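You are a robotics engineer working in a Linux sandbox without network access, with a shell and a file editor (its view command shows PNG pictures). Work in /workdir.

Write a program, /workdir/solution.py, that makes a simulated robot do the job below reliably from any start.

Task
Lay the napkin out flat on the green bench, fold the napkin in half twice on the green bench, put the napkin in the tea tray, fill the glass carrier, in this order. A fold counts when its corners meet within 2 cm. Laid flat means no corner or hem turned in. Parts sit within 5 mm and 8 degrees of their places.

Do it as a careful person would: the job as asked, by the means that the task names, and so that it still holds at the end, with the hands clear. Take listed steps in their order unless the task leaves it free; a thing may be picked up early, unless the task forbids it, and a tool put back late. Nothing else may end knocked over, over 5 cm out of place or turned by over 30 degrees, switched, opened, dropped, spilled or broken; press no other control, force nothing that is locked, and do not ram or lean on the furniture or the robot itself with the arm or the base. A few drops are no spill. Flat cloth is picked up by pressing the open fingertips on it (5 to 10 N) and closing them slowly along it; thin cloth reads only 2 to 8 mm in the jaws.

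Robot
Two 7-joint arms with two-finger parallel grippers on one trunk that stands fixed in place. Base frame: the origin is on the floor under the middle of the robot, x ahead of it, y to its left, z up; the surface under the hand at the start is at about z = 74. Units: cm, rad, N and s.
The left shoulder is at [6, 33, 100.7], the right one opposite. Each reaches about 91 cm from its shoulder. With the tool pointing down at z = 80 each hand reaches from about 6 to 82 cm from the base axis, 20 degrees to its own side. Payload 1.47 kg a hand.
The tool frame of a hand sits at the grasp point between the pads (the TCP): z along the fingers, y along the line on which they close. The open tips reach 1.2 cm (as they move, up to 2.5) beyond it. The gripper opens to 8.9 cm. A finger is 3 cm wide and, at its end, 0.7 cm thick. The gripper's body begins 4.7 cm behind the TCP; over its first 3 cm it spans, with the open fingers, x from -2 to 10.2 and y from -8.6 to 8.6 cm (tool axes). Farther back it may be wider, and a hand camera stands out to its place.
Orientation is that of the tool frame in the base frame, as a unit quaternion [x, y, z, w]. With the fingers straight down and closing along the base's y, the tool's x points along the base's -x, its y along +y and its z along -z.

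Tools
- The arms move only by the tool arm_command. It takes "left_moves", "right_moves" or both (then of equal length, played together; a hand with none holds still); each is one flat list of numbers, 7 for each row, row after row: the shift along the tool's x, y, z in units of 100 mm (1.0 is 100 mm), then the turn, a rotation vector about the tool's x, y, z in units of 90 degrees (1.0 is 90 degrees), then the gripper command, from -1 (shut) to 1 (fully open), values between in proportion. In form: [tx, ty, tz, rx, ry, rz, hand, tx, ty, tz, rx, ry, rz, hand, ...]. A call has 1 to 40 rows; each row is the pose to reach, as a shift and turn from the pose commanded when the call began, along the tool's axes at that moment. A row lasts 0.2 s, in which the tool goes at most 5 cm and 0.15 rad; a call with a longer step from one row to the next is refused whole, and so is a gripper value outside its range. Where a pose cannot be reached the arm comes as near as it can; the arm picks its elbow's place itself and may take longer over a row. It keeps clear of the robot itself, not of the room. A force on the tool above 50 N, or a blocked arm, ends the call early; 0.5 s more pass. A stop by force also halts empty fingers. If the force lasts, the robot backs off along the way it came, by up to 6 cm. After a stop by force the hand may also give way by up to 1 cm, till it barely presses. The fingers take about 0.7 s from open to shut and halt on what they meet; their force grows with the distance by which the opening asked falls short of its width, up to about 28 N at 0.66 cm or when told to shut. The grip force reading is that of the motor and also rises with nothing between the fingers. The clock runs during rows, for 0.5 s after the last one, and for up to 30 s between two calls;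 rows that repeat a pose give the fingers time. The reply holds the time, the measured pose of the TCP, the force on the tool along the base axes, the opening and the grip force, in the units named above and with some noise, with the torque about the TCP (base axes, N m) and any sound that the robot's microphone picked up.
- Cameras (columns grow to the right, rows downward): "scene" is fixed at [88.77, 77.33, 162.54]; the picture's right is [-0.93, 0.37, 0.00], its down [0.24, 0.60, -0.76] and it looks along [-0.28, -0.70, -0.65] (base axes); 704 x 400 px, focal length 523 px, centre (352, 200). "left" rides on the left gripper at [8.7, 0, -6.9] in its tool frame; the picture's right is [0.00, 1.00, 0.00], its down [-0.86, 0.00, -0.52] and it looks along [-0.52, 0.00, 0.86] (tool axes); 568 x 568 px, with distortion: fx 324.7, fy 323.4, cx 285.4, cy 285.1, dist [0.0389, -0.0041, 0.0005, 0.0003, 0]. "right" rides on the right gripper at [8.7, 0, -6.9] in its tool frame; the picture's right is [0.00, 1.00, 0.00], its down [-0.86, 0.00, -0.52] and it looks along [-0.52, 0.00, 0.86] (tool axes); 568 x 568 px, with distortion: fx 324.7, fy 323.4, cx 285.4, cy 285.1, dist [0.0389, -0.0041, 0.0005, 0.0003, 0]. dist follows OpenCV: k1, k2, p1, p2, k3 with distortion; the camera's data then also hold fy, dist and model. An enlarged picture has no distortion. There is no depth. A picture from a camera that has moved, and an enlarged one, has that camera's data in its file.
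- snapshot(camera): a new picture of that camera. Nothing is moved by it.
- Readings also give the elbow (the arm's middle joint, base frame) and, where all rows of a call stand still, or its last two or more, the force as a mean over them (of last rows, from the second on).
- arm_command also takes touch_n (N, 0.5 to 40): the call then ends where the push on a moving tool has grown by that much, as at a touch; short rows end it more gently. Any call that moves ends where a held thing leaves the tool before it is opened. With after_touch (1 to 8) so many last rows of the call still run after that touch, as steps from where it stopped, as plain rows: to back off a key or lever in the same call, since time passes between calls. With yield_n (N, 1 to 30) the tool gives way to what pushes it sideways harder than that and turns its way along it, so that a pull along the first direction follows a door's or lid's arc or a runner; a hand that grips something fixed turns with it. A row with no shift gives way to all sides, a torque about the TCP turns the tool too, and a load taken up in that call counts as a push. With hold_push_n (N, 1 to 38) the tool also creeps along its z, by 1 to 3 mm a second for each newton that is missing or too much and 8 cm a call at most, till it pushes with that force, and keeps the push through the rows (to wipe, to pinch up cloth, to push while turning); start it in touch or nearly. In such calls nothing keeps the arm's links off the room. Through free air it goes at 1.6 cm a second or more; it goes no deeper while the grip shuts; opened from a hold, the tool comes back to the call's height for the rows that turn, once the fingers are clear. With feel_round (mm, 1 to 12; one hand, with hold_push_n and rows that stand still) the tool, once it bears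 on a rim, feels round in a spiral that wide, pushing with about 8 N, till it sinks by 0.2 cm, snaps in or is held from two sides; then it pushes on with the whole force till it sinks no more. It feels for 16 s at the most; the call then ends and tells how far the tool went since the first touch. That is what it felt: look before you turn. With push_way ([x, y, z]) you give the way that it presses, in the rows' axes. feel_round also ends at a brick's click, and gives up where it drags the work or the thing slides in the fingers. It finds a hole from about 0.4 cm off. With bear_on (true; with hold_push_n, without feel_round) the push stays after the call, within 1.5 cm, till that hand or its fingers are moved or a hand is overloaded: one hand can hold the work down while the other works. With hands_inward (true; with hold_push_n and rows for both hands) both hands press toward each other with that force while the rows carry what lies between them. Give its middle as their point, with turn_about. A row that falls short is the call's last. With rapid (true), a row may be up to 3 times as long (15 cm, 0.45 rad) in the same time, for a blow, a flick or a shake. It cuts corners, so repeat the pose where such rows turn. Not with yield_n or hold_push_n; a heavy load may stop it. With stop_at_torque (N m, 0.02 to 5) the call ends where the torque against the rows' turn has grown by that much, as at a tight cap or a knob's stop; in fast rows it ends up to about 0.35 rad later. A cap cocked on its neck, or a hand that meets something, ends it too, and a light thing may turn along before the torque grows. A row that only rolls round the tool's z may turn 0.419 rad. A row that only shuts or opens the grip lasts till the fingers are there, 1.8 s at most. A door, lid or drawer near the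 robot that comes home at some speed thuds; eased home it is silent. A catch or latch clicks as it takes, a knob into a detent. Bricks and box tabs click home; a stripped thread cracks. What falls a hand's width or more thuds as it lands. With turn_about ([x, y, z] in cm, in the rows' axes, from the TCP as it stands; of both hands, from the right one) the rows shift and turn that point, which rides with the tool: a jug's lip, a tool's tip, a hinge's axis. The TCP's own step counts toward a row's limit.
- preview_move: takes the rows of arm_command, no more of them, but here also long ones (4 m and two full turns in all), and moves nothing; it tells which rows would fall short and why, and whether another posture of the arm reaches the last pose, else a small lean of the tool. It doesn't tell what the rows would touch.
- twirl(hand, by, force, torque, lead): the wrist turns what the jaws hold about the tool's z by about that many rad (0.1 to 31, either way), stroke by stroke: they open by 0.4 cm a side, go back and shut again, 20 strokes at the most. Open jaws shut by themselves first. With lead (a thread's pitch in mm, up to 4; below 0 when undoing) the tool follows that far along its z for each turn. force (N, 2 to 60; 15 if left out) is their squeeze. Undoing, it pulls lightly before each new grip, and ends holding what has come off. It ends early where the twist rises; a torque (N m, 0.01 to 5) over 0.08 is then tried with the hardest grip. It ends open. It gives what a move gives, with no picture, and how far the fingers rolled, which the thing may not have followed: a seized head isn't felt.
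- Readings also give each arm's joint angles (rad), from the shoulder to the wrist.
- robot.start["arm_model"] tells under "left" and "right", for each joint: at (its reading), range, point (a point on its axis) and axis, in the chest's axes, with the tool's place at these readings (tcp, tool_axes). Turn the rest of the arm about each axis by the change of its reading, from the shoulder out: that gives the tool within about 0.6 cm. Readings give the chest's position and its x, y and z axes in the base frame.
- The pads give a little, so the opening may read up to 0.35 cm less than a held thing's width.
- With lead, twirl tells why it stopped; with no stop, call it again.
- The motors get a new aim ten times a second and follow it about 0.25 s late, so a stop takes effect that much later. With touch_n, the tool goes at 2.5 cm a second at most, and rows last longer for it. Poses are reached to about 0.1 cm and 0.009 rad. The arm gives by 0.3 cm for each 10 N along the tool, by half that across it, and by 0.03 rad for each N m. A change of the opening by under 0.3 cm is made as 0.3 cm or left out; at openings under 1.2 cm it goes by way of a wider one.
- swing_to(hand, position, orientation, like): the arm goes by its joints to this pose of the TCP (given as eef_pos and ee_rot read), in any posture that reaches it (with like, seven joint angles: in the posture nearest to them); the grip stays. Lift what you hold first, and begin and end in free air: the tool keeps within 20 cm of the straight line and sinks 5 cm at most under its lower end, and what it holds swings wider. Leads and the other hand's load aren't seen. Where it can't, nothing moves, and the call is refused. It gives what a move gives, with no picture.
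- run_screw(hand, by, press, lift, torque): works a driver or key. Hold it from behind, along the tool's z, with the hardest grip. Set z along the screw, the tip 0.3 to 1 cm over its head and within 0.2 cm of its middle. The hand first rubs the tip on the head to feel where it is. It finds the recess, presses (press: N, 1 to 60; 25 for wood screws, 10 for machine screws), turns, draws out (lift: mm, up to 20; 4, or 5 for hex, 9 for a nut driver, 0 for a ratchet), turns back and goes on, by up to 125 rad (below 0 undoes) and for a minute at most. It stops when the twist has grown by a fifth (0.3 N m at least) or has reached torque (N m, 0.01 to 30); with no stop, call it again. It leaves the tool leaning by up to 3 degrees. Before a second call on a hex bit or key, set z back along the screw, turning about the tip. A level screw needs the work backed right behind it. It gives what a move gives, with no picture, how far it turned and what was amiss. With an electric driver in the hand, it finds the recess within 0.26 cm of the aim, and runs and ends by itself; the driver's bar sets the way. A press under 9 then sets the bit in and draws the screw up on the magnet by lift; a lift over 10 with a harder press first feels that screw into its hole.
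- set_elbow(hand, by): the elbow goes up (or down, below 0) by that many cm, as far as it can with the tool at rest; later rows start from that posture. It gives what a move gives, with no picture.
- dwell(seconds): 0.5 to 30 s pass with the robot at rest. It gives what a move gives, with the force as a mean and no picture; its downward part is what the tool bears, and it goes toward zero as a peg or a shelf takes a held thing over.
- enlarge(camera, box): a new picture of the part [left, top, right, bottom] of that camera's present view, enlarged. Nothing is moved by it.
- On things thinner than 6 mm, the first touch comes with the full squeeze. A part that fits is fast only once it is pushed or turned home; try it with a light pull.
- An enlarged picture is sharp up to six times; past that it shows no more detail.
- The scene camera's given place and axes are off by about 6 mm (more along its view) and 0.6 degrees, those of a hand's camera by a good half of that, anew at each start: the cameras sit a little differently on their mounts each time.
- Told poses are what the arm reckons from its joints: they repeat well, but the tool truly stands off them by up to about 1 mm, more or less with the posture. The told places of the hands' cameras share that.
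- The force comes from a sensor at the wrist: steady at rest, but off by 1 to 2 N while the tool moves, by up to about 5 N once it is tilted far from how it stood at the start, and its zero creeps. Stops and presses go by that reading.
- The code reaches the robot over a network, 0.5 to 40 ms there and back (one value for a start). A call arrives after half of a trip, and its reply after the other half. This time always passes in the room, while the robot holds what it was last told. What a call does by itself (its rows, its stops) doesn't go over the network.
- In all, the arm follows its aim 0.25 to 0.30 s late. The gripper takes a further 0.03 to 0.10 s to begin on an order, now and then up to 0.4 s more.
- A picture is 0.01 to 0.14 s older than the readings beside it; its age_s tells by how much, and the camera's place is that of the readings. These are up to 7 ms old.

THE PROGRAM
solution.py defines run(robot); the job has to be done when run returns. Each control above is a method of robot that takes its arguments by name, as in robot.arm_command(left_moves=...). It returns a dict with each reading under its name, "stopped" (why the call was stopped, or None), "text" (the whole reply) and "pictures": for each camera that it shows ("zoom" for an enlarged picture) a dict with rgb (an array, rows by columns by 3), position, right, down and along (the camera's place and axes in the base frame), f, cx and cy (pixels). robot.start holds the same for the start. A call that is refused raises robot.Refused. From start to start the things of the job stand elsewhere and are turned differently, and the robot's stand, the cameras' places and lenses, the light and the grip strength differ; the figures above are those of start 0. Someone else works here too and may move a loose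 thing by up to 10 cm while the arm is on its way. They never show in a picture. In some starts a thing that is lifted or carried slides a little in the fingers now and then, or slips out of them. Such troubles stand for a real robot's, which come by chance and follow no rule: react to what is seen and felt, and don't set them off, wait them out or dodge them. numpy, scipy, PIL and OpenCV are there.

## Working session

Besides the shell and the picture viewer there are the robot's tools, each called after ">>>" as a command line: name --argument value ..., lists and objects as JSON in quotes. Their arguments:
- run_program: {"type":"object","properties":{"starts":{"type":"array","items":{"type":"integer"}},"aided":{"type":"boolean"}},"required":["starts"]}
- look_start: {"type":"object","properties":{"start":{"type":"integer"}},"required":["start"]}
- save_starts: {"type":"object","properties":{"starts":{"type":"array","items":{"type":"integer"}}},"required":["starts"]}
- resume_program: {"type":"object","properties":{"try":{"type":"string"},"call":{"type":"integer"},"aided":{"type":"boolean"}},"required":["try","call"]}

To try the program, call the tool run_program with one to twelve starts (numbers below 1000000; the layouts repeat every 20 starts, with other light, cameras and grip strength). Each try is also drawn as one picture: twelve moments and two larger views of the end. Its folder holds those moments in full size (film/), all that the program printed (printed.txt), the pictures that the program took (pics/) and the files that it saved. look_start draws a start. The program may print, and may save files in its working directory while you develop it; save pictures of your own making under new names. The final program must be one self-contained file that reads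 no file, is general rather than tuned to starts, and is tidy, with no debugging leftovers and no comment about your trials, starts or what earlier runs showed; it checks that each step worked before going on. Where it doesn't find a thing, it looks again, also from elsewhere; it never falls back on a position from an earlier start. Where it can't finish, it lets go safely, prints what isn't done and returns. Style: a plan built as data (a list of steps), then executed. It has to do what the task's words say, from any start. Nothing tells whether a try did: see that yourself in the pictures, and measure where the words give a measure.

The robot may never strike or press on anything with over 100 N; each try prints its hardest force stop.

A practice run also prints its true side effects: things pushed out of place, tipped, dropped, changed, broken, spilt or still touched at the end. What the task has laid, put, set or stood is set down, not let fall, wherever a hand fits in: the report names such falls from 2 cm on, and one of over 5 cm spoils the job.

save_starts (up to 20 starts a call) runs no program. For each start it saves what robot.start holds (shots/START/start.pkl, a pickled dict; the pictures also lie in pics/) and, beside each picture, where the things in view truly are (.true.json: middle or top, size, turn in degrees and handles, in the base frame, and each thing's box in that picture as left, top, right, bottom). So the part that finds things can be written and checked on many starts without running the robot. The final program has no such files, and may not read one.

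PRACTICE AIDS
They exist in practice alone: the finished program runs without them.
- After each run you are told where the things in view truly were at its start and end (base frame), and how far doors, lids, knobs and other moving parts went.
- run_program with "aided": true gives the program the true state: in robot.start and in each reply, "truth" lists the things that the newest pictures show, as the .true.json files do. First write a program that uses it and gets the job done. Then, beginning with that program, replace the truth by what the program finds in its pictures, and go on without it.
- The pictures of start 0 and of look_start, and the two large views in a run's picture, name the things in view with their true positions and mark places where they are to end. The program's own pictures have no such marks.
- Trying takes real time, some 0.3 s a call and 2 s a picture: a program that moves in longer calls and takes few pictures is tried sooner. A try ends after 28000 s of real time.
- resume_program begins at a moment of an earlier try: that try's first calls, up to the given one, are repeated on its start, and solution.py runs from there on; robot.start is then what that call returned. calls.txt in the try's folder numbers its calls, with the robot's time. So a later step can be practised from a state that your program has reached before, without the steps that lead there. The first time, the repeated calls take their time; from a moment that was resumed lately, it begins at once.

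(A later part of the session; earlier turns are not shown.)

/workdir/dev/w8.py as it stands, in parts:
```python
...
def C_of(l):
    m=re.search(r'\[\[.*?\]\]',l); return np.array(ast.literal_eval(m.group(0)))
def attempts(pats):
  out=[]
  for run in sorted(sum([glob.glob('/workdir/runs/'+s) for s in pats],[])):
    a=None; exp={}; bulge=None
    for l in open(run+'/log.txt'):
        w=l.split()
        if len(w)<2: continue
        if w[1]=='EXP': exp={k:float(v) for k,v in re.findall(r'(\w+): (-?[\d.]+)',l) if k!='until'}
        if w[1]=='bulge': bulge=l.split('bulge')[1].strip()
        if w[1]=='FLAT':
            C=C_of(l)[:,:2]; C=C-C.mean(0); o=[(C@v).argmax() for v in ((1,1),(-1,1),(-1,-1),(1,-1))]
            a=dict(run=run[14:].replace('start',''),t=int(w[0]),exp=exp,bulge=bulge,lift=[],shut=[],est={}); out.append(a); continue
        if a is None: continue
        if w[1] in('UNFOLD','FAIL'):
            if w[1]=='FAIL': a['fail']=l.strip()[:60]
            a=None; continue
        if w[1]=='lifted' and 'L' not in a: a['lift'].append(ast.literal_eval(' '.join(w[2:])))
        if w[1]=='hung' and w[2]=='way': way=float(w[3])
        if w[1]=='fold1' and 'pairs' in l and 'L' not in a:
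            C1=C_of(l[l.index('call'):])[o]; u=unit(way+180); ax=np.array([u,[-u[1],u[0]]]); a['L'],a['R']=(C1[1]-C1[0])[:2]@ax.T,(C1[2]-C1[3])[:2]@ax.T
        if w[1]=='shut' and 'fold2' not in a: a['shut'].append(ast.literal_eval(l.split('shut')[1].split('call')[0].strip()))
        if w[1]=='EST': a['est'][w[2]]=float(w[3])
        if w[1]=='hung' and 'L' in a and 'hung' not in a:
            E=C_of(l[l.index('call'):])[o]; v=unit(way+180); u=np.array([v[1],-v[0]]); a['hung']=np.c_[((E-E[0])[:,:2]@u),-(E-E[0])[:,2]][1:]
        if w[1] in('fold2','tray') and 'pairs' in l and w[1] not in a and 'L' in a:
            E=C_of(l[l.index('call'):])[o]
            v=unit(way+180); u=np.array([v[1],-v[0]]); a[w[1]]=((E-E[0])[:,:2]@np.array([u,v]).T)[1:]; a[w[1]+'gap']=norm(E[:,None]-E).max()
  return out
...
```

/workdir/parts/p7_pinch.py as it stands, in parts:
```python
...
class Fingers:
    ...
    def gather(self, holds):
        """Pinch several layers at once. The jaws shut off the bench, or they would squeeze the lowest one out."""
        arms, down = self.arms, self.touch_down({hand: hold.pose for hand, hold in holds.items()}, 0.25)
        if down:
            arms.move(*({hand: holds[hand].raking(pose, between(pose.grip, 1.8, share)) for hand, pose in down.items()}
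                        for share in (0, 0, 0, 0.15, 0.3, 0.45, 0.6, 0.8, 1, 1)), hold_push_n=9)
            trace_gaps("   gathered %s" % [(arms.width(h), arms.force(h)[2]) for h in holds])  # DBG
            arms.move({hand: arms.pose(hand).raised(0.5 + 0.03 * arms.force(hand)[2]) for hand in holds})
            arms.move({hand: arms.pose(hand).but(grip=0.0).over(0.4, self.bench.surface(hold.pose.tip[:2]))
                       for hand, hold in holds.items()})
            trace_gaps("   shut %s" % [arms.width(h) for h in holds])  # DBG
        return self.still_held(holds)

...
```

```bash
cd /workdir && python3 dev/w8.py '083*' 2>&1 | cut -c1-250 || true; python3 dev/s2.py '083*' | cut -c1-700
```

```text
fold 1
083_164 222 None None [0.86 -0.59] [2.89 0.46] [[0.17, 0.2], [0.2, 0.2]] [ 0.6  0.4] [ 0.4  0.1] 0.59 
083_165 302 None None [0.74 -0.52] [2.89 0.46] [[0.18, 0.18]] [ 0.7  0.2] [-0.1 -0.1] 0.66 
083_165 605 None None [-1.07 -1.05] [0.46 0.46] [[0.0, 0.18], [0.18, 0.22]] [ 0.9  0.5] [-0.1  0.2] 0.58 763 FAIL a glass slipped from the fingers
083_167 175 None None [0.91 -0.48] [2.89 0.46] [[0.17, 0.2], [0.2, 0.2]] [ 0.5 -0.1] [ 0.3  0.2] 0.54 381 FAIL a glass slipped from the fingers
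083_168 204 None None [0.9 -0.53] [2.89 0.46] [[0.21, 0.21]] [ 0.3  0.1] [ 0.3 -0.2] 0.4 313 FAIL the napkin hangs over the trays rim
083_168 864 None None [0.9 -0.53] [2.89 0.46] [[0.21, 0.21]] [-0.9 -1.3] [ 0.7 -2.5] 1.13 
083_169 252 None None [0.93 -0.57] [2.89 0.46] [[0.2, 0.2]] [ 0.4  0.1] [ 0.1 -0.1] 0.43 
083_170 329 None None [0.71 -0.51] [2.89 0.46] [[0.16, 0.2]] None None None 366 FAIL the napkin does not lie smooth
083_170 389 None None [0.73 -0.5] [2.89 0.46] [[0.2, 0.2]] [ 1.1  0.2] [ 0.1 -0.2] 0.79 
083_170 619 None None [-0.42 -0.68] [0.46 0.46] [[0.2, 0.2]] [-0.1  0.5] [-0.1  0.7] 1.03 723 FAIL the napkin hangs over the trays rim
083_171 474 None None [0.38 -0.77] [2.89 0.46] [[0.21, 0.21]] [-0.0  0.2] [-0.8  0.3] 0.18 670 FAIL the glass was not gripped
083_172 256 None None [0.64 -0.41] [2.89 0.46] [[0.2, 0.2]] [ 0.6  0.2] [-0.1 -0.2] 0.51 
083_172 700 None None [0.64 -0.41] [2.89 0.46] [[0.2, 0.2]] [-0.2  0.6] [-0.6 -0.0] 0.3 945 FAIL the glass was not gripped
083_173 209 None None [0.79 -0.46] [2.89 0.46] [[0.16, 0.19], [0.16, 0.19]] None None None 277 FAIL the napkin does not lie smooth
083_173 304 None None [0.83 -0.5] [2.89 0.46] [[0.16, 0.19]] None None None 336 FAIL the napkin does not lie smooth
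083_173 360 None None [0.76 -0.4] [2.89 0.46] [[0.19, 0.19]] [ 0.5 -0.2] [ 0.4 -0.3] 0.37 
083_173 701 None None [0.76 -0.4] [2.89 0.46] [[0.16, 0.19], [0.0, 0.19]] None None None 760 FAIL the napkin does not lie smooth
083_173 850 None None [0.76 -0.4] [2.89 0.46] [[0.16, 0.19], [0.19, 0.24]] [ 2.4  2.4] [-0.8 -0.3] 0.41 1053 FAIL the hand did not get round the glass
083_175 183 None None [0.51 -0.4] [2.89 0.46] [[0.15, 0.0], [0.21, 0.21]] [ 2.3 -0.3] [ 0.4 -1.0] 1.78 
083_175 320 None None [0.73 -0.43] [2.89 0.46] [[0.15, 0.21], [0.21, 0.21]] [ 1.3  0.4] [ 0.3 -0.2] 1.1 
083_175 656 None None [0.73 -0.43] [2.89 0.46] [[0.0, 0.24], [0.21, 0.24]] [-0.3 -0.4] [-3.1  2.2] 2.89 
083_178 177 None None [0.85 -0.5] [2.89 0.46] [[0.21, 0.21]] [ 0.7 -0.1] [ 0.0 -0.3] 0.56 
083_178 474 None None [0.43 -0.62] [2.89 0.46] [[0.21, 0.21]] [-0.4  0.9] [-0.2  0.2] 0.57 
083_179 568 None None [0.78 0.64] [2.89 2.89] [[0.17, 0.2], [0.2, 0.2]] [ 0.7  1.8] [ 1.7  1.3] 1.72 713 FAIL the napkin hangs over the trays rim
083_179 863 None None [0.78 0.64] [2.89 2.89] [[0.2, 0.2]] [ 0.6  2.1] [-1.6  5.9] 2.18 965 FAIL the fingers got no even hold on the folded napkin
fold 2
083_164 222 None None None L [ 0.6  0.4] R [ 0.4  0.1] [[0.23, 0.26]] hung [ 1.2  0.6] [ 1.2  0.1] [ 0.6 -0.3] | [ 0.7  0.6] [-0.1  0.4] [ 0.0 -0.9] 1.67 2.1 | [ 0.9  1.2] [-0.2  1.1] [ 0.1  0.6] 1.53 1.63
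083_165 302 None None None L [ 0.7  0.2] R [-0.1 -0.1] [[0.3, 0.33]] hung [ 1.1 -0.1] [-1.4 -0.2] [-0.7 -0.5] | [ 1.2  0.1] [-2.8 -0.7] [-1.0 -1.0] 4.10 4.43
083_165 605 None None None L [ 0.9  0.5] R [-0.1  0.2] [[0.3, 0.33]] hung [ 1.7  0.3] [ 0.3  0.1] [ 0.7 -0.1] | [ 1.3  0.4] [-0.8 -0.0] [-0.2 -0.7] 2.14 2.28 | [ 2.1 -0.9] [-0.5 -0.3] [ 0.1 -0.7] 2.67 3.38
083_167 175 None None None L [ 0.5 -0.1] R [ 0.3  0.2] [[0.23, 0.32]] hung [ 0.6  0.2] [ 0.4 -0.0] [-0.7 -0.3] | [ 0.4  0.0] [-0.6 -0.0] [ 0.2 -2.0] 2.15 1.81 | [ 0.2  1.1] [-0.7  1.4] [-0.3 -0.6] 2.04 2.19
083_168 204 None None None L [ 0.3  0.1] R [ 0.3 -0.2] [[0.27, 0.27]] hung [ 0.9  0.2] [-0.3  0.5] [-0.2 -0.5] | [ 0.4  0.2] [-1.3  0.8] [-0.9 -0.9] 1.80 2.02 | [ 1.6  8.6] [  1.1  10.7] [ 1.5  9.5] 10.86 None
083_168 864 None None None L [-0.9 -1.3] R [ 0.7 -2.5] [[0.32, 0.27]] hung [-2.7  1.1] [-2.0  0.8] [-2.0 -1.6] | [-2.3  0.7] [-1.2 -0.4] [-1.0 -3.6] 4.58 2.62 | [-3.1  2.1] [-2.1  0.2] [-2.2 -2.8] 5.01 4.71
083_169 252 None None None L [ 0.4  0.1] R [ 0.1 -0.1] [[0.29, 0.33]] hung [ 0.8 -0.0] [-0.7  0.2] [-0.8 -0.4] | [ 0.3  0.2] [-1.5  0.5] [-1.2 -1.0] 1.98 1.78 | [ 0.9 -0.5] [-0.6 -0.3] [-0.1 -1.5] 1.53 1.4
083_170 389 None None None L [ 1.1  0.2] R [ 0.1 -0.2] [[0.27, 0.31]] hung [ 1.1  0.4] [-1.8  1.7] [-0.6  0.5] | [ 1.2  0.4] [-4.1 -0.8] [-1.0 -0.3] 5.42 3.97
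083_170 619 None None None L [-0.1  0.5] R [-0.1  0.7] [[0.23, 0.23]] hung [ 0.6  1.3] [-0.4  0.8] [-0.1  0.7] | [-0.1  1.0] [-1.6  0.6] [-0.7  0.1] 1.77 2.67 | [-0.1  1.1] [-1.7  0.8] [-4.8  9.5] 10.72 None
083_171 474 None None None L [-0.0  0.2] R [-0.8  0.3] [[0.28, 0.28]] hung [-0.7  2.0] [-1.0  0.8] [ 1.2  0.5] | [-0.6  1.2] [-2.0  0.6] [ 0.3 -0.4] 3.03 2.27 | [ 0.3  1.8] [-1.9  0.7] [ 2.0  0.2] 3.94 2.73
083_172 256 None None None L [ 0.6  0.2] R [-0.1 -0.2] [[0.36, 0.29]] hung [ 1.1  0.4] [-0.2  0.5] [ 0.1 -0.0] | [ 0.7  0.9] [-1.1  1.0] [-0.6 -0.1] 1.80 2.13 | [ 2.4  0.3] [ 0.8 -0.1] [ 1.7 -1.6] 2.44 6.48
083_172 700 None None None L [-0.2  0.6] R [-0.6 -0.0] [[0.52, 0.29], [0.29, 0.29]] hung [-1.2  2.0] [-0.5  2.2] [ 2.4  0.2] | [-1.4  1.9] [-1.6  1.5] [ 1.6 -0.6] 3.91 3.77 | [-1.0  2.0] [-1.4  1.8] [ 2.0 -0.3] 4.00 3.54
083_173 360 None None None L [ 0.5 -0.2] R [ 0.4 -0.3] [[0.29, 0.29]] hung [ 1.1  0.1] [-2.2  1.9] [-0.4 -0.4] | [ 1.0 -0.2] [-4.0  0.2] [-1.1 -0.5] 5.03 4.73
083_173 850 None None None L [ 2.4  2.4] R [-0.8 -0.3] [[0.4, 0.32]] hung [ 2.5  2.7] [ 1.7  4.8] [ 4.9  1.8] | [ 1.9  2.5] [ 0.2  5.0] [ 4.9 -0.3] 7.08 5.1 | [ 2.5  2.4] [ 1.2  4.9] [ 5.2 -1.8] 7.88 6.96
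083_175 320 None None None L [ 1.3  0.4] R [ 0.3 -0.2] [[0.27, 0.27]] hung [ 0.8  1.6] [-0.9  1.8] [-0.2 -0.1] | [ 0.6  1.6] [-2.5  0.0] [-0.7 -0.9] 3.54 3.5
083_175 656 None None None L [-0.3 -0.4] R [-3.1  2.2] [[0.27, 0.24]] hung [-0.1  0.3] [-7.5  4.4] [-1.4  5.3] | [-0.3  0.1] [-7.9  5.2] [-1.3  5.2] 9.42 5.19 | [ 0.4 -1.5] [-4.4  8.1] [ 0.8  4.1] 10.72 7.6
083_178 177 None None None L [ 0.7 -0.1] R [ 0.0 -0.3] [[1.05, 0.28], [0.38, 0.28]] hung [ 0.9  0.2] [-1.9  2.0] [ 0.3  0.3] | [ 0.8  0.1] [-3.9  0.5] [-0.9  0.0] 4.71 4.47
083_178 474 None None None L [-0.4  0.9] R [-0.2  0.2] [[0.28, 0.28]] hung [-1.1  1.4] [-3.3  1.6] [-0.6 -0.2] | [-0.7  1.5] [-4.4  1.4] [-1.5 -0.6] 4.64 3.78 | [ 0.0  2.0] [-4.0  3.6] [-1.4  1.3] 5.44 32.45
083_179 568 None None None L [ 0.7  1.8] R [ 1.7  1.3] [[0.27, 0.27]] hung [ 0.6  2.0] [ 0.5  0.9] [-0.5  0.2] | [ 0.6  1.7] [ 0.1  0.5] [-1.2 -0.5] 2.84 2.69 | [ 1.0  1.7] [-0.7 10.0] [-1.3 10.1] 10.23 None
083_start164 [[[30.73,]!! [[[40.3,]
 70 MOVED chai glass [34.6, 1.8, 78.0]0 call 38 !! 
 78 FAIL the hand did not get round the glass [[[34.6,]
 80 FAIL a glass is no longer where it stood [0.17]141:any kite [0.42]161:hem180 [0.97]e0.1 SQ [1.0]e0.1 s0.3 k0.3 s0.3 fold1=0.75 fold2=1.67 tray=1.53 [[[44.66,]
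 390 MOVED chai glass [61.3, 5.7, 78.4]0 call 198 !! [[34.57,]
 423 MOVED chai glass [57.1, -0.4, 78.4]0 call 210 !! [[[34.45,]
 453 MOVED chai glass [55.4, 9.9, 78.4]0 call 222 !! [[[42.34,]
 483 MOVED chai glass [51.2, 3.8, 78.4]0 call 234 !!
083_start165 [0.17]57:any kite [0.42]73:any180 kite [0.46]87:hem0 [0.48]100:hem0 [0.94]e1.6 TURN 132:hem0 miss[0.0,0.0][0.95]e1.6 UNR [0.96]e1.5 UNR [0.94]e1.3 UNR! 178:hem180 [0.97]e1.4 UNR [0.98]e1.5 UNR [0.98]e1.5 UNR! 244:hem0 [0.97]e0.8 SQ [0.99]e0.1 s0.4 k-0.1 s0.4 fold1=0.73 fold2=4.1 
 378 UNFOLD fold the napkin in half again !! miss[0.0]397:hem0 [0.34]427:hem180 miss[0.07,0.3][0.33]442:hem180 [0.66]472:hem0 [0.93]e1.4 TURN 502:hem180 miss[0.0,0.22][0.94]e1.4 UNR [0.95]e1.4 UNR [0.93]e1.7 UNR! 544:hem0 [0.96]e0.9 SQ [0.99]e-0.1 s0.4 k0.4 s0.4 !! miss[0.0,0.18]fold1=1.03 fold2=2.14 tray=2.67 [[41.93,]
 761 MOVED chai glass [33.7, 18.5, 78.0]0 call 411 !! 
 763 FAIL a glass slipped from the fingers [[41.77,]
 834 MOVED chai glass [58.1, 16.2, 78.4]0 call 451 !! [[42.45,]
 864 MOVED chai glass [57.8, 8.5, 78.4]1 call 463 !! [[[42.03,]
 893 MOVED chai glass [50.9, 16.3, 78.4]0 call 475 !! [[[42.54,]
 922 MOVED chai glass [50.5, 9.0, 78.4]0 call 487 !!
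083_start167 [[28.05,]!! [[[27.92,]
 70 MOVED chai glass [51.9, 26.8, 78.0]0 call 35 !! [0.17]87:any kite [0.54]107:hem180 miss[0.0][0.53]120:hem180 [0.96]e0.1 SQ [1.0]e0.2 s0.4 k0.6 s0.4 fold1=0.55 fold2=2.15 tray=2.04 [[[27.23,]
 355 MOVED chai glass [53.6, 5.3, 78.4]0 call 175 !! [[[44.64,]
 380 MOVED chai glass [43.8, 18.8, 78.0]0 call 183 !! 
 381 FAIL a glass slipped from the fingers [[[43.67,]
 483 MOVED chai glass [52.7, -2.1, 78.4]0 call 228 !! [[[35.76,]
 511 MOVED chai glass [46.4, 6.5, 78.5]3 call 240 !! 
 523 FAIL no glass was found standing on the bench 
 597 FAIL no glass was found standing on the bench 
 687 FAIL no glass was found standing on the bench 
 777 FAIL no glass was found standing on the bench 
083_start168 [[[36.35,]!! [[[26.81,]
 81 MOVED chai glass [46.9, 32.5, 78.0]0 call 38 !! 
 102 MOVED glass carrier [52.3, 9.3, 80.7]0 call 44 [0.17]114:any kite [0.37]133:hem180 [0.97]e0.0 SQ [1.0]e0.1 s0.3 k1.5 SH [1.0]e0.1 s0.3 k-0.1 s0.3 fold1=0.41 fold2=1.8 tray=10.86 
 313 FAIL the napkin hangs over the trays rim 
 313 UNFOLD put the napkin in the tray fold2=4.22 353:hem0 miss[0.0][0.23]kite [0.38]375:any0 kite [0.32]386:any0 [0.41]417:hem0 [0.41]429:hem0 [0.34][0.34]462:any180 [0.36]494:hem0 [0.63]525:any180 [0.75]555:hem0 [0.86][0.86]588:hem180 [0.89]e1.5? SQ [0.9]e1.9? ASIDE [0.88]e1.8? 672:hem0 [0.89]e3.2 SQ [0.93]e2.5 ASIDE [0.94]e2.0 s2.0 k5.1 SH [0.88]768:hem0 [0.93]e1.4 ASIDE [0.96]e1.4 SQ [0.98]e1.4 s1.4 k-1.1 SH [0.99]e1.5 s1.5 k-0.3 s1.5 fold1=2.63 fold2=4.58 !! tray=5.01 [[[26.75,]
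 991 MOVED chai glass [57.1, 11.6, 78.4]0 call 527 !! [[[38.1,]
 1021 MOVED chai glass [54.7, 4.6, 78.4]1 call 539 !! [[[47.05,]
 1050 MOVED chai glass [50.1, 13.8, 78.4]0 call 551 !! [[54.7,]
 1079 MOVED chai glass [47.7, 6.8, 78.4]0 call 563 !!
083_start169 [[37.68,]
 75 MOVED chai glass [44.7, 16.4, 78.0]0 call 38 !! [[[25.85,]
 105 MOVED chai glass [47.8, 26.5, 78.0]0 call 49 !! 
 126 MOVED glass carrier [51.5, 4.8, 80.7]0 call 55 [0.17]135:any kite [0.48]154:hem180 [0.97]e0.8 ASIDE [0.98]e0.7 SQ [1.0]e0.2 s0.3 k0.7 SH [0.99]e0.1 s0.3 k-0.3 s0.3 fold1=0.41 fold2=1.98 tray=1.53 [[37.59,]
 383 MOVED chai glass [56.6, 4.2, 78.4]0 call 194 !! [[[37.7,]
 412 MOVED chai glass [52.5, 10.0, 78.4]0 call 206 !! [[[44.73,]
 443 MOVED chai glass [50.5, -0.5, 78.4]0 call 218 !! [[[47.8,]
 472 MOVED chai glass [46.4, 5.7, 78.4]0 call 230 !!
083_start170 [[[42.07,]!! [[[32.43,]
 96 MOVED chai glass [46.5, 38.6, 78.0]0 call 47 !! 
 116 MOVED glass carrier [57.7, 14.2, 80.7]0 call 53 [0.17]126:any kite [0.44]144:hem0 [0.86]177:hem180 miss[0.2,0.0][0.85]191:hem180 [0.99]e1.1 TURN 218:hem0 miss[0.0,0.2][0.98]e1.0 TURN 244:hem0 [0.98]e1.2 UNR [0.99]e0.2 SQ [1.0]e0.1 s0.3 k1.0 SH [0.99]e0.2 s0.3 k-0.1 s0.3 
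 366 FAIL the napkin does not lie smooth 
 366 UNFOLD fold the napkin in half [0.93]e0.0? SQ [0.99]e0.1 s0.3 k0.1 s0.3 fold1=1.12 fold2=5.42 
 465 UNFOLD fold the napkin in half again miss[0.0]484:hem0 [0.95]e1.7 TURN 514:hem180 [0.98]e1.5 UNR [0.99]e1.6 ASIDE [0.99]e0.8 SQ [1.0]e0.1 s0.4 k0.6 SH [1.0]e0.1 s0.3 k-0.4 s0.3 fold1=1.14 fold2=1.77 tray=10.72 
 723 FAIL the napkin hangs over the trays rim 
 723 UNFOLD put the napkin in the tray fold2=9.51 769:hem0 miss[0.0][0.22]kite [0.33]797:any0 kite [0.38]809:any180 [0.45]836:hem0 [0.93][0.93]e1.8 ASIDE 
 870 FAIL the napkin did not come to lie flat 
083_start171 [[48.87,]!! [[[36.23,]
 82 MOVED chai glass [60.6, 24.5, 78.2]5 call 41 !! 
 101 MOVED glass carrier [61.1, 11.0, 80.7]0 call 47 [0.17]112:any kite [0.37]131:any0 kite [0.39]142:any180 [0.61]169:hem0 [0.67]199:any180 !! miss[0.21,0.0][0.64]214:any180 kite [0.37]227:any180 kite [0.31]240:any180 !! kite [0.29]277:any0 [0.32]306:hem180 [0.9]e1.2 UNR [0.91]e1.5 UNR [0.91]e1.4 UNR! 360:hem0 [0.93]e1.6 UNR [0.94]e1.1 UNR [0.96]e0.2 ASIDE [0.95]e0.2 SQ [0.99]e0.1 s0.3 k2.0 SH [0.98]e0.1 s0.3 k0.2 s0.3 fold1=0.85 fold2=3.03 tray=3.94 [[[39.13,]
 587 MOVED chai glass [65.0, 14.5, 78.4]0 call 314 !! [[[47.52,]
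 616 MOVED chai glass [64.5, 7.0, 78.4]0 call 326 !! [[[48.9,]
 646 MOVED chai glass [57.5, 14.8, 78.5]5 call 338 !! [[64.17,]
 661 MOVED chai glass [54.0, 21.2, 78.0]0 call 344 
 670 FAIL the glass was not gripped [[54.05,]
 676 FAIL a glass is no longer where it stood [[[53.84,]
 740 MOVED chai glass [57.0, 7.7, 78.4]0 call 381 !!
083_start172 [[46.87,]!! [[[46.84,]
 93 MOVED chai glass [46.9, 33.3, 78.0]0 call 45 !! 
 111 MOVED glass carrier [61.0, 14.0, 80.7]0 call 51 [0.17]121:any kite [0.42]139:hem0 
 160 MOVED tea tray [55.0, -48.1, 75.1]0 call 79 [0.97]e0.2 TURN 168:hem0 [0.94]e1.7 UNR [0.97]e0.2 SQ [0.99]e0.2 s0.3 k1.8 SH [0.99]e0.1 s0.4 k-0.3 s0.4 fold1=0.64 fold2=1.8 tray=2.44 
 364 UNFOLD put the napkin in the tray fold2=2.16 404:hem0 [0.5]435:any kite [0.44]452:any0 kite [0.4]462:any180 [0.62]492:any0 [0.47]524:any0 [0.47]553:any0 [0.34]577:hem180 miss[0.0][0.34]591:any180 [0.8]618:hem0 [0.83]629:hem0 
 651 MOVED tea tray [54.7, -49.0, 75.1]0 call 339 [0.97]e0.6 SQ [0.99]e0.3 s0.4 k1.4 SH [0.98]e0.4 s0.4 k-0.0 s0.4 fold1=1.18 fold1=2.02 !! fold2=3.91 tray=4. [[[36.16,]
 858 MOVED chai glass [66.1, 12.6, 78.4]0 call 448 !! [[[46.79,]
 891 MOVED chai glass [62.2, 19.0, 78.4]0 call 460 !! [[[46.91,]
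 921 MOVED chai glass [59.4, 9.0, 78.4]0 call 472 !! [[[55.32,]
 936 MOVED chai glass [49.8, 25.5, 78.0]0 call 478 
 945 FAIL the glass was not gripped [[[49.71,]
 950 FAIL a glass is no longer where it stood [[[49.75,]
 1010 MOVED chai glass [56.0, 15.5, 78.4]0 call 519 !!
083_start173 [[[38.39,]
 74 MOVED chai glass [46.5, 31.5, 78.0]0 call 38 !! [[[28.67,]
 106 MOVED chai glass [44.7, 44.2, 78.0]0 call 49 !! [0.17]121:any kite [0.52]140:hem178 [0.99]e0.3 SQ [1.0]e0.3 s0.3 k0.8 SH [0.99]e0.1 s0.3 k-0.5 s0.3 
 277 FAIL the napkin does not lie smooth 
 277 UNFOLD fold the napkin in half [0.93]e0.2? SQ [1.0]e0.1 s0.3 k-0.1 s0.3 
 336 FAIL the napkin does not lie smooth 
 336 UNFOLD fold the napkin in half [0.93]e0.2? SQ [1.0]e0.1 s0.3 k0.3 s0.3 fold1=0.54 fold2=5.03 
 439 UNFOLD fold the napkin in half again miss[0.0]459:hem-2 [0.58]492:hem-2 [0.47][0.47]524:hem178 [0.95]552:hem178 [0.95]582:hem-2 !! miss[0.19,0.0][0.9]599:hem-2 [0.95]631:hem178 [0.95]e3.5 SQ [0.95]e3.1 s3.1 k2.4 SH [0.98]e3.3 s3.3 k0.4 s3.3 !! miss[0.0,0.19]
 760 FAIL the napkin does not lie smooth 
 760 UNFOLD fold the napkin in half [0.89]762:hem-2 miss[0.08,0.16][0.89]778:hem-2 miss[0.0][0.9]794:hem-2 [0.92]e2.9 SQ [0.98]e3.1 s3.1 k0.7 SH [0.98]e3.1 s3.1 k0.2 s3.1 fold1=3.4 fold2=7.08 !! tray=7.88 [[[29.89,]
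 999 MOVED chai glass [56.7, 19.9, 78.5]3 call 537 !! [[[38.94,]
 1028 MOVED chai glass [56.0, 12.6, 78.4]0 call 549 !! [[[44.82,]
 1045 MOVED chai glass [43.2, 37.1, 78.0]0 call 556 !! 
 1053 FAIL the hand did not get round the glass [[[43.22,]
 1055 FAIL a glass is no longer where it stood [[46.52,]
 1130 MOVED chai glass [49.4, 20.4, 78.4]0 call 600 !! [[[46.59,]
 1160 MOVED chai glass [48.6, 13.0, 78.4]0 call 612 !!
083_start175 [[[31.61,]!! [[[41.57,]
 79 MOVED chai glass [59.6, 29.6, 78.0]0 call 39 !! [0.17]95:any kite [0.44]114:hem-2 [0.48]125:hem-2 [0.97]e0.1 SQ [0.99]e0.3 s0.4 k0.4 s0.4 !! miss[0.15,0.0]fold1=2.33 
 251 UNFOLD fold the napkin in half 251:hem-2 [0.97]e-0.1 SQ [0.99]e0.2 s0.4 k1.0 SH [0.98]e0.3 s0.3 k-0.6 s0.3 fold1=1.37 fold2=3.54 
 425 UNFOLD fold the napkin in half again !! miss[0.0]443:hem-2 [0.62]474:hem178 !! kite [0.55]504:hem178 [0.74]532:hem-2 [0.9]e1.7 SQ [0.92]e1.6 s2.3 586:hem-2 [0.92]e1.9 SQ [0.92]e2.2 s2.4 k1.4 SH [0.93]e2.2 s2.3 k0.0 s2.3 miss[0.0,0.24]fold1=3.97 !! fold2=9.42 tray=10.72 [[[30.93,]
 817 MOVED chai glass [60.7, 15.6, 78.4]0 call 433 !! [[[40.42,]
 848 MOVED chai glass [57.3, 9.2, 78.4]0 call 445 !! [[[47.54,]
 879 MOVED chai glass [54.5, 19.1, 78.4]0 call 457 !! [[55.42,]
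 908 MOVED chai glass [50.9, 12.7, 78.4]0 call 469 !!
083_start178 [[46.21,]!! [[[46.37,]
 90 MOVED chai glass [58.4, 28.8, 78.0]0 call 45 !! [0.17]104:any kite [0.43]122:hem180 [0.98]e0.1 SQ [1.0]e0.1 s0.3 k0.1 s0.3 fold1=0.81 fold1=1.03 fold2=4.71 
 287 UNFOLD fold the napkin in half again miss[0.1]307:hem0 miss[0.07][0.29]319:any180 kite [0.38]329:any0 kite [0.53]341:hem0 [0.54]352:hem0 [0.95]e2.6 UNR [0.96]e0.3 ASIDE [0.96]e0.2 ASIDE [0.97]e0.3 SQ [1.0]e0.1 s0.3 k1.7 SH [0.99]e0.1 s0.3 k0.2 s0.3 fold1=1.15 fold2=4.64 tray=5.44 [[[39.14,]
 596 MOVED chai glass [66.7, 15.2, 78.4]0 call 321 !! [[[46.47,]
 626 MOVED chai glass [65.4, 7.9, 78.4]0 call 333 !! [[[49.92,]
 654 MOVED chai glass [59.4, 16.4, 78.4]1 call 345 !! [[[58.25,]
 683 MOVED chai glass [58.3, 9.3, 78.4]0 call 357 !!
083_start179 [[[40.99,]!! [[[31.84,]
 72 MOVED chai glass [51.9, 11.4, 78.0]0 call 36 !! [0.17]88:any kite [0.47]109:hem180 [0.49]122:hem180 [0.97]e0.3 TURN 157:hem180 !! kite [0.58][0.58]190:any180 [0.6]222:any180 miss[0.0][0.6]234:any180 [0.45]264:any180 [0.44]294:any0 [0.41]323:any0 [0.42]334:any180 miss[0.24,0.0][0.38]350:any0 !! kite [0.16]370:any kite [0.21]390:any0 miss[0.0][0.21]404:any0 [0.29]434:hem180 [0.82]466:hem180 [0.94]e0.2 TURN 498:hem180 [0.94]e0.8 SQ [0.99]e0.2 s0.5 k1.3 SH [0.99]e0.2 s0.4 k0.3 s0.4 fold1=2.14 fold2=2.84 tray=10.23 
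 713 FAIL the napkin hangs over the trays rim 
 713 UNFOLD put the napkin in the tray fold2=5.58 755:hem0 miss[0.07][0.27]768:any180 kite [0.48]779:hem0 [0.5]790:hem0 [0.95]e2.2 SQ [0.97]e2.9 s2.9 k2.0 SH [0.96]e3.0 s3.0 k0.3 s3.0 fold1=6.11 fold1=6.24 fold1=5.8 
 965 FAIL the fingers got no even hold on the folded napkin 
```

```bash
cd /workdir && cat > dev/w9.py <<'E'
exec(open('/workdir/dev/w8.py').read().split("def attempts")[0])
for run in sorted(glob.glob('/workdir/runs/'+sys.argv[1])):
    o=None; print(run[14:]); n=0
    for l in open(run+'/log.txt'):
        w=l.split()
        if len(w)<2: continue
        if w[1]=='FLAT':
            C=C_of(l)[:,:2]; C=C-C.mean(0); o=[(C@v).argmax() for v in ((1,1),(-1,1),(-1,-1),(1,-1))]; print('  FLAT',w[0],C_of(l)[o].tolist(),'order',[int(k) for k in o])
        if w[1]=='fold2': n+=1
        if o is not None and w[1] in('fold1','gathered','shut','hung','landed','fold2','up','tray') and 'pairs' in l:
            E=C_of(l[l.index('call'):])[o]; print('    ',l[:l.index('call')+9].ljust(62),*(E-[E[0,0],E[0,1],74])[1:],'z0 %.1f'%(E[0,2]-74))
        if w[1] in('UNFOLD',) and n: break
E
python3 dev/w9.py '083_start1[67][34789]' | cut -c1-170
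```

```text
083_start164
  FLAT 222 [[66.5, -9.9, 74.3], [32.6, -8.0, 74.1], [31.2, -41.7, 74.1], [64.7, -43.2, 74.1]] order [3, 0, 1, 2]
     275 hung way 180 call 141                                      [ 0.1  0.7  2.6] [ -1.0 -33.0   2.5] [  0.1 -32.9   2.9] z0 3.1
     281 landed call 142                                            [ 0.8  0.4  0.1] [  1.3 -33.5   0.1] [  0.9 -33.5   0.3] z0 0.3
     294 fold1 call 151                                             [ 0.6  0.4  0.1] [  0.7 -33.3   0.1] [  0.3 -33.4   0.3] z0 0.3
     307 gathered [(1.82, 9.4), (1.72, 8.6)] call 156               [ 0.4  0.6  0.2] [  1.5 -28.3   0.1] [  1.1 -28.4   0.3] z0 0.3
     314 shut [0.23, 0.26] call 158                                 [ 0.4  0.6  0.1] [  1.0 -27.6   0.1] [  0.6 -27.7   0.3] z0 0.3
     316 hung way -90 call 160                                      [ 1.2 -0.1  1.6] [ 1.2 -1.9  2.1] [ 0.6 -2.2  2.5] z0 2.2
     321 landed call 161                                            [ 0.6  0.5  0.3] [-0.1  0.3  0.1] [ 0.1 -1.0  0.1] z0 0.5
     340 fold2 call 171                                             [ 0.7  0.6  0.3] [-0.1  0.4  0.1] [ 0.0 -0.9  0.1] z0 0.6
     346 gathered [(2.41, 13.9)] call 174                           [ 0.7  0.6  0.3] [ 0.0  0.4  0.1] [ 0.0 -0.9  0.1] z0 0.6
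     348 shut [0.59] call 176                                       [ 1.4  0.8  0.4] [ 0.6  0.7  0.1] [ 0.8 -0.5  0.1] z0 0.7
     350 up call 177                                                [ 0.8 -0.1  2.3] [-0.7 -1.9  1.9] [-0.4 -2.0  2.1] z0 3.6
     357 landed [0.9 0.5 2.6] call 179                              [ 0.9  1.1  0.8] [-0.2  1.0  0.5] [ 0.1  0.6  0.5] z0 1.1
     369 tray call 187                                              [ 0.9  1.2  0.8] [-0.2  1.1  0.5] [ 0.1  0.6  0.5] z0 1.1
083_start167
  FLAT 175 [[64.8, -8.4, 74.2], [31.2, -8.9, 74.1], [32.0, -42.2, 74.1], [65.1, -41.8, 74.1]] order [3, 0, 1, 2]
     245 hung way 180 call 119                                      [-1.7  0.2  2.9] [ -1.5 -33.1   2.7] [  0.3 -33.5   2.9] z0 3.3
     252 landed call 120                                            [ 0.5  0.0  0.1] [  0.8 -33.4   0.1] [  0.5 -33.6   0.2] z0 0.3
     263 fold1 call 129                                             [ 0.5 -0.1  0.1] [  0.8 -33.4   0.1] [  0.5 -33.6   0.2] z0 0.3
     274 gathered [(1.8, 10.1), (1.68, 7.9)] call 133               [ 0.4  0.1  0.1] [  2.1 -28.1   0.1] [  1.8 -28.4   0.2] z0 0.3
     280 shut [0.23, 0.32] call 135                                 [ 0.3  0.2  0.1] [  1.1 -27.5   0.1] [  0.8 -27.7   0.2] z0 0.3
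     282 hung way -90 call 137                                      [ 0.6 -1.0  2.2] [ 0.4 -3.3  2.4] [-0.7 -3.5  2.7] z0 2.4
     288 landed call 138                                            [ 0.3  0.0  0.1] [-0.8 -0.1  0.1] [ 0.2 -2.1  0.1] z0 0.3
     304 fold2 call 147                                             [ 0.4  0.0  0.1] [-0.6  0.0  0.1] [ 0.2 -2.0  0.1] z0 0.3
     312 gathered [(1.97, 14.0)] call 151                           [ 0.2  0.2  0.1] [-0.7  0.3  0.1] [-0.1 -1.7  0.1] z0 0.4
     314 shut [1.13] call 153                                       [ 0.5  0.3  0.1] [-0.4  0.4  0.1] [ 0.2 -1.6  0.1] z0 0.5
     316 up call 154                                                [ 0.1 -0.8  2.7] [-1.1 -1.9  2.3] [-0.6 -2.3  3.8] z0 4.1
     323 landed [0.2 0.3 0.5] call 156                              [ 0.2  0.9  0.5] [-0.6  1.3  0.5] [-0.3 -0.7  0.5] z0 0.8
     334 tray call 164                                              [ 0.2  1.1  0.5] [-0.7  1.4  0.5] [-0.3 -0.6  0.5] z0 0.8
083_start168
  FLAT 204 [[65.8, -0.2, 74.1], [32.2, 0.0, 74.1], [31.7, -33.9, 74.1], [65.2, -34.2, 74.1]] order [3, 0, 1, 2]
     228 hung way 180 call 114                                      [-0.4  0.5  2.6] [ -0.7 -33.3   2.5] [  0.9 -33.4   2.9] z0 2.8
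     233 landed call 115                                            [ 0.2  0.1  0.1] [  0.6 -34.0   0.1] [  0.3 -33.8   0.3] z0 0.2
     245 fold1 call 124                                             [ 0.3  0.1  0.1] [  0.7 -34.0   0.1] [  0.4 -33.8   0.3] z0 0.2
     259 gathered [(1.72, 10.3), (1.68, 10.0)] call 129             [ 0.4  0.2  0.1] [  0.9 -28.8   0.1] [  0.7 -28.6   0.3] z0 0.3
     261 shut [0.27, 0.27] call 131                                 [ 0.4  0.1  0.1] [  1.1 -28.2   0.1] [  1.0 -27.8   0.3] z0 0.2
     263 hung way -90 call 133                                      [ 0.9 -0.4  1.8] [-0.3 -1.1  1.5] [-0.2 -2.0  2.5] z0 2.0
     268 landed call 134                                            [ 0.3  0.2  0.1] [-1.5  0.7  0.1] [-0.9 -0.9  0.1] z0 0.3
     285 fold2 call 144                                             [ 0.4  0.2  0.1] [-1.3  0.8  0.1] [-0.9 -0.9  0.1] z0 0.3
     292 gathered [(1.81, 13.4)] call 147                           [ 0.4  0.2  0.1] [-1.3  0.7  0.1] [-0.9 -0.9  0.1] z0 0.3
     294 shut [1.01] call 149                                       [ 0.9 -0.2  0.2] [-0.8  0.4  0.1] [-0.3 -1.2  0.1] z0 0.5
     296 up call 150                                                [ 3.8  0.6  0.3] [ 2.2  1.5  0.1] [ 2.7  0.0  0.1] z0 2.4
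     303 landed [0. -0.1 -0.1] call 152                             [ 1.8  8.3  0.2] [  1.2  10.5   0.1] [ 1.7  9.3  0.1] z0 1.6
     313 tray call 160                                              [ 1.6  8.6  0.2] [  1.1  10.7   0.1] [ 1.5  9.5  0.1] z0 1.6
083_start169
  FLAT 252 [[66.2, -4.1, 74.1], [32.5, -4.5, 74.1], [32.7, -38.2, 74.1], [66.0, -38.0, 74.1]] order [3, 0, 1, 2]
     272 hung way 180 call 138                                      [-0.2  0.6  2.8] [ -0.4 -33.3   2.6] [  0.0 -33.2   2.9] z0 3.1
     277 landed call 139                                            [ 0.4  0.1  0.5] [  0.2 -33.9   0.1] [  0.1 -33.8   0.2] z0 0.5
     289 fold1 call 148                                             [ 0.4  0.1  0.5] [  0.1 -33.9   0.1] [  0.0 -33.8   0.3] z0 0.5
     300 gathered [(1.76, 9.9), (1.43, 9.0)] call 152               [ 0.4  0.1  0.6] [  0.3 -28.5   0.1] [  0.1 -28.3   0.3] z0 0.5
     306 shut [0.29, 0.33] call 154                                 [ 0.4  0.1  0.5] [  0.3 -28.1   0.1] [  0.1 -27.9   0.3] z0 0.5
     308 hung way -90 call 156                                      [ 0.8 -0.1  2.1] [-0.7 -1.5  1.9] [-0.8 -1.5  2.5] z0 2.1
     314 landed call 157                                            [ 0.2  0.1  0.6] [-1.6  0.3  0.1] [-1.2 -1.2  0.1] z0 0.6
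     329 fold2 call 166                                             [ 0.3  0.2  0.6] [-1.5  0.5  0.1] [-1.2 -1.0  0.1] z0 0.6
     338 gathered [(1.76, 17.4)] call 170                           [ 0.3  0.1  0.5] [-1.5  0.5  0.1] [-1.2 -1.0  0.1] z0 0.6
     344 shut [0.64] call 172                                       [ 0.5  0.0  0.5] [-1.3  0.5  0.1] [-1.1 -0.9  0.1] z0 0.5
     346 up call 173                                                [ 1.3 -0.6  4.0] [-0.3 -1.8  3.1] [-0.3 -2.2  3.6] z0 3.6
     352 landed [-0.3 -0.2 1.1] call 175                            [ 1.0 -0.5  0.7] [-0.6 -0.2  0.5] [-0.2 -1.5  0.5] z0 0.7
     362 tray call 183                                              [ 0.9 -0.5  0.7] [-0.6 -0.3  0.5] [-0.1 -1.5  0.5] z0 0.7
083_start173
  FLAT 209 [[67.3, 3.0, 74.1], [33.7, 4.9, 74.1], [31.1, -28.3, 74.1], [64.3, -30.7, 74.3]] order [3, 0, 1, 2]
  FLAT 304 [[67.6, 2.9, 74.1], [33.9, 4.3, 74.1], [31.9, -29.0, 74.1], [65.4, -31.0, 74.3]] order [3, 0, 1, 2]
  FLAT 360 [[68.0, 3.3, 74.1], [34.4, 5.5, 74.1], [31.9, -28.0, 74.1], [65.3, -30.6, 74.3]] order [3, 0, 1, 2]
     385 hung way 178 call 198                                      [-0.2  0.3  3.1] [ -1.5 -33.5   2.4] [ -0.6 -33.1   2.9] z0 3.4
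     390 landed call 199                                            [ 0.6 -0.1  0.2] [  0.3 -34.2   0.3] [ -0.1 -33.9   0.4] z0 0.2
     402 fold1 call 208                                             [ 0.5 -0.2  0.2] [  0.4 -34.2   0.3] [  0.0 -33.9   0.4] z0 0.2
     411 gathered [(1.73, 10.6), (1.57, 9.3)] call 211              [ 0.6 -0.2  0.2] [  1.0 -29.1   0.3] [  0.7 -28.7   0.4] z0 0.2
     413 shut [0.29, 0.29] call 213                                 [ 0.7 -0.2  0.2] [  0.1 -28.7   0.4] [  0.0 -28.1   0.4] z0 0.2
     415 hung way -91 call 215                                      [ 1.1 -0.4  2.2] [-2.2 -1.4  0.4] [-0.4 -2.0  2.7] z0 2.3
     421 landed call 216                                            [ 0.9 -0.1  0.2] [-4.0 -0.1  0.1] [-1.1 -0.7  0.1] z0 0.3
     439 fold2 call 226                                             [ 1.0 -0.2  0.2] [-4.0  0.3  0.1] [-1.1 -0.5  0.1] z0 0.2
083_start178
  FLAT 177 [[65.9, 0.7, 74.6], [32.1, 1.0, 74.2], [32.2, -32.7, 74.1], [65.7, -32.7, 74.1]] order [3, 0, 1, 2]
     204 hung way 180 call 102                                      [-1.0  0.4  2.4] [ -1.0 -33.5   2.6] [ -0.1 -33.4   2.9] z0 2.8
     210 landed call 103                                            [ 0.8 -0.1  0.2] [  0.5 -33.9   0.1] [  0.5 -33.6   0.2] z0 0.6
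     223 fold1 call 112                                             [ 0.7 -0.1  0.2] [  0.2 -33.7   0.1] [  0.2 -33.4   0.2] z0 0.6
     234 gathered [(1.85, 9.1), (1.75, 7.7)] call 116               [ 0.8  0.0  0.2] [  0.7 -28.9   0.1] [  0.7 -28.6   0.2] z0 0.6
     236 shut [1.05, 0.28] call 118                                 [ 0.7 -0.1  0.2] [ -0.7 -28.2   0.1] [ -0.4 -27.6   0.1] z0 0.7
     252 fold1 call 128                                             [ 0.9 -0.3  0.2] [  0.8 -33.6   0.1] [  1.1 -33.0   0.1] z0 0.6
     260 gathered [(1.65, 10.6), (1.68, 8.2)] call 131              [ 0.9 -0.3  0.2] [  1.3 -28.7   0.1] [  1.6 -28.3   0.1] z0 0.7
     262 shut [0.38, 0.28] call 133                                 [ 0.9 -0.1  0.2] [  0.4 -28.8   0.1] [  0.8 -28.2   0.1] z0 0.7
     265 hung way -89 call 135                                      [ 0.9 -1.9  2.3] [-1.9 -1.8  0.5] [ 0.3 -2.0  2.2] z0 2.5
     270 landed call 136                                            [ 0.8  0.2  0.2] [-3.9  0.1  0.1] [-0.9 -0.1  0.1] z0 0.8
     287 fold2 call 146                                             [ 0.8  0.1  0.2] [-3.9  0.4  0.1] [-0.9  0.0  0.1] z0 0.7
083_start179
  FLAT 568 [[65.9, -16.4, 74.1], [32.5, -14.1, 74.6], [30.4, -47.5, 74.3], [63.7, -49.7, 74.1]] order [3, 0, 1, 2]
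     622 hung way 180 call 327                                      [ 0.0  2.0  2.8] [ -2.9 -31.5   3.0] [ -1.0 -33.1   4.5] z0 3.4
     628 landed call 328                                            [ 0.6  1.7  0.1] [  0.4 -32.0   0.2] [ -1.5 -33.4   0.1] z0 0.4
     641 fold1 call 337                                             [ 0.7  1.8  0.1] [  1.0 -32.2   0.2] [ -0.7 -33.5   0.1] z0 0.4
     654 gathered [(1.6, 9.9), (1.6, 8.2)] call 341                 [ 0.7  1.8  0.1] [  1.1 -27.1   0.2] [ -0.5 -28.2   0.1] z0 0.4
     656 shut [0.27, 0.27] call 343                                 [ 0.7  1.8  0.1] [  0.9 -27.5   0.2] [ -0.5 -27.8   0.1] z0 0.4
     659 hung way -90 call 345                                      [ 0.6 -0.1  0.6] [ 0.5 -1.5  1.7] [-0.5 -1.8  2.4] z0 2.6
     665 landed call 346                                            [ 0.4  1.8  0.1] [ 0.1  0.5  0.1] [-1.0 -0.7  0.1] z0 0.6
     683 fold2 call 356                                             [ 0.6  1.7  0.1] [ 0.1  0.5  0.1] [-1.2 -0.5  0.1] z0 0.6
     691 gathered [(1.87, 14.7)] call 359                           [ 0.7  1.6  0.1] [ 0.2  0.5  0.1] [-1.0 -0.6  0.1] z0 0.7
     693 shut [1.12] call 361                                       [ 0.8  1.5  0.1] [ 0.2  0.3  0.1] [-1.0 -0.4  0.1] z0 0.7
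     695 up call 362                                                [ 0.6  0.3  1.8] [ 0.8 -0.7  0.1] [ 0.1 -1.3  0.2] z0 3.9
     702 landed [-0.4 0.3 -0.6] call 364                            [ 0.9  1.7  0.5] [-0.8 10.0  0.1] [-1.4 10.1  0.1] z0 1.1
     713 tray call 372                                              [ 1.0  1.7  0.5] [-0.7 10.0  0.1] [-1.3 10.1  0.1] z0 1.1
```

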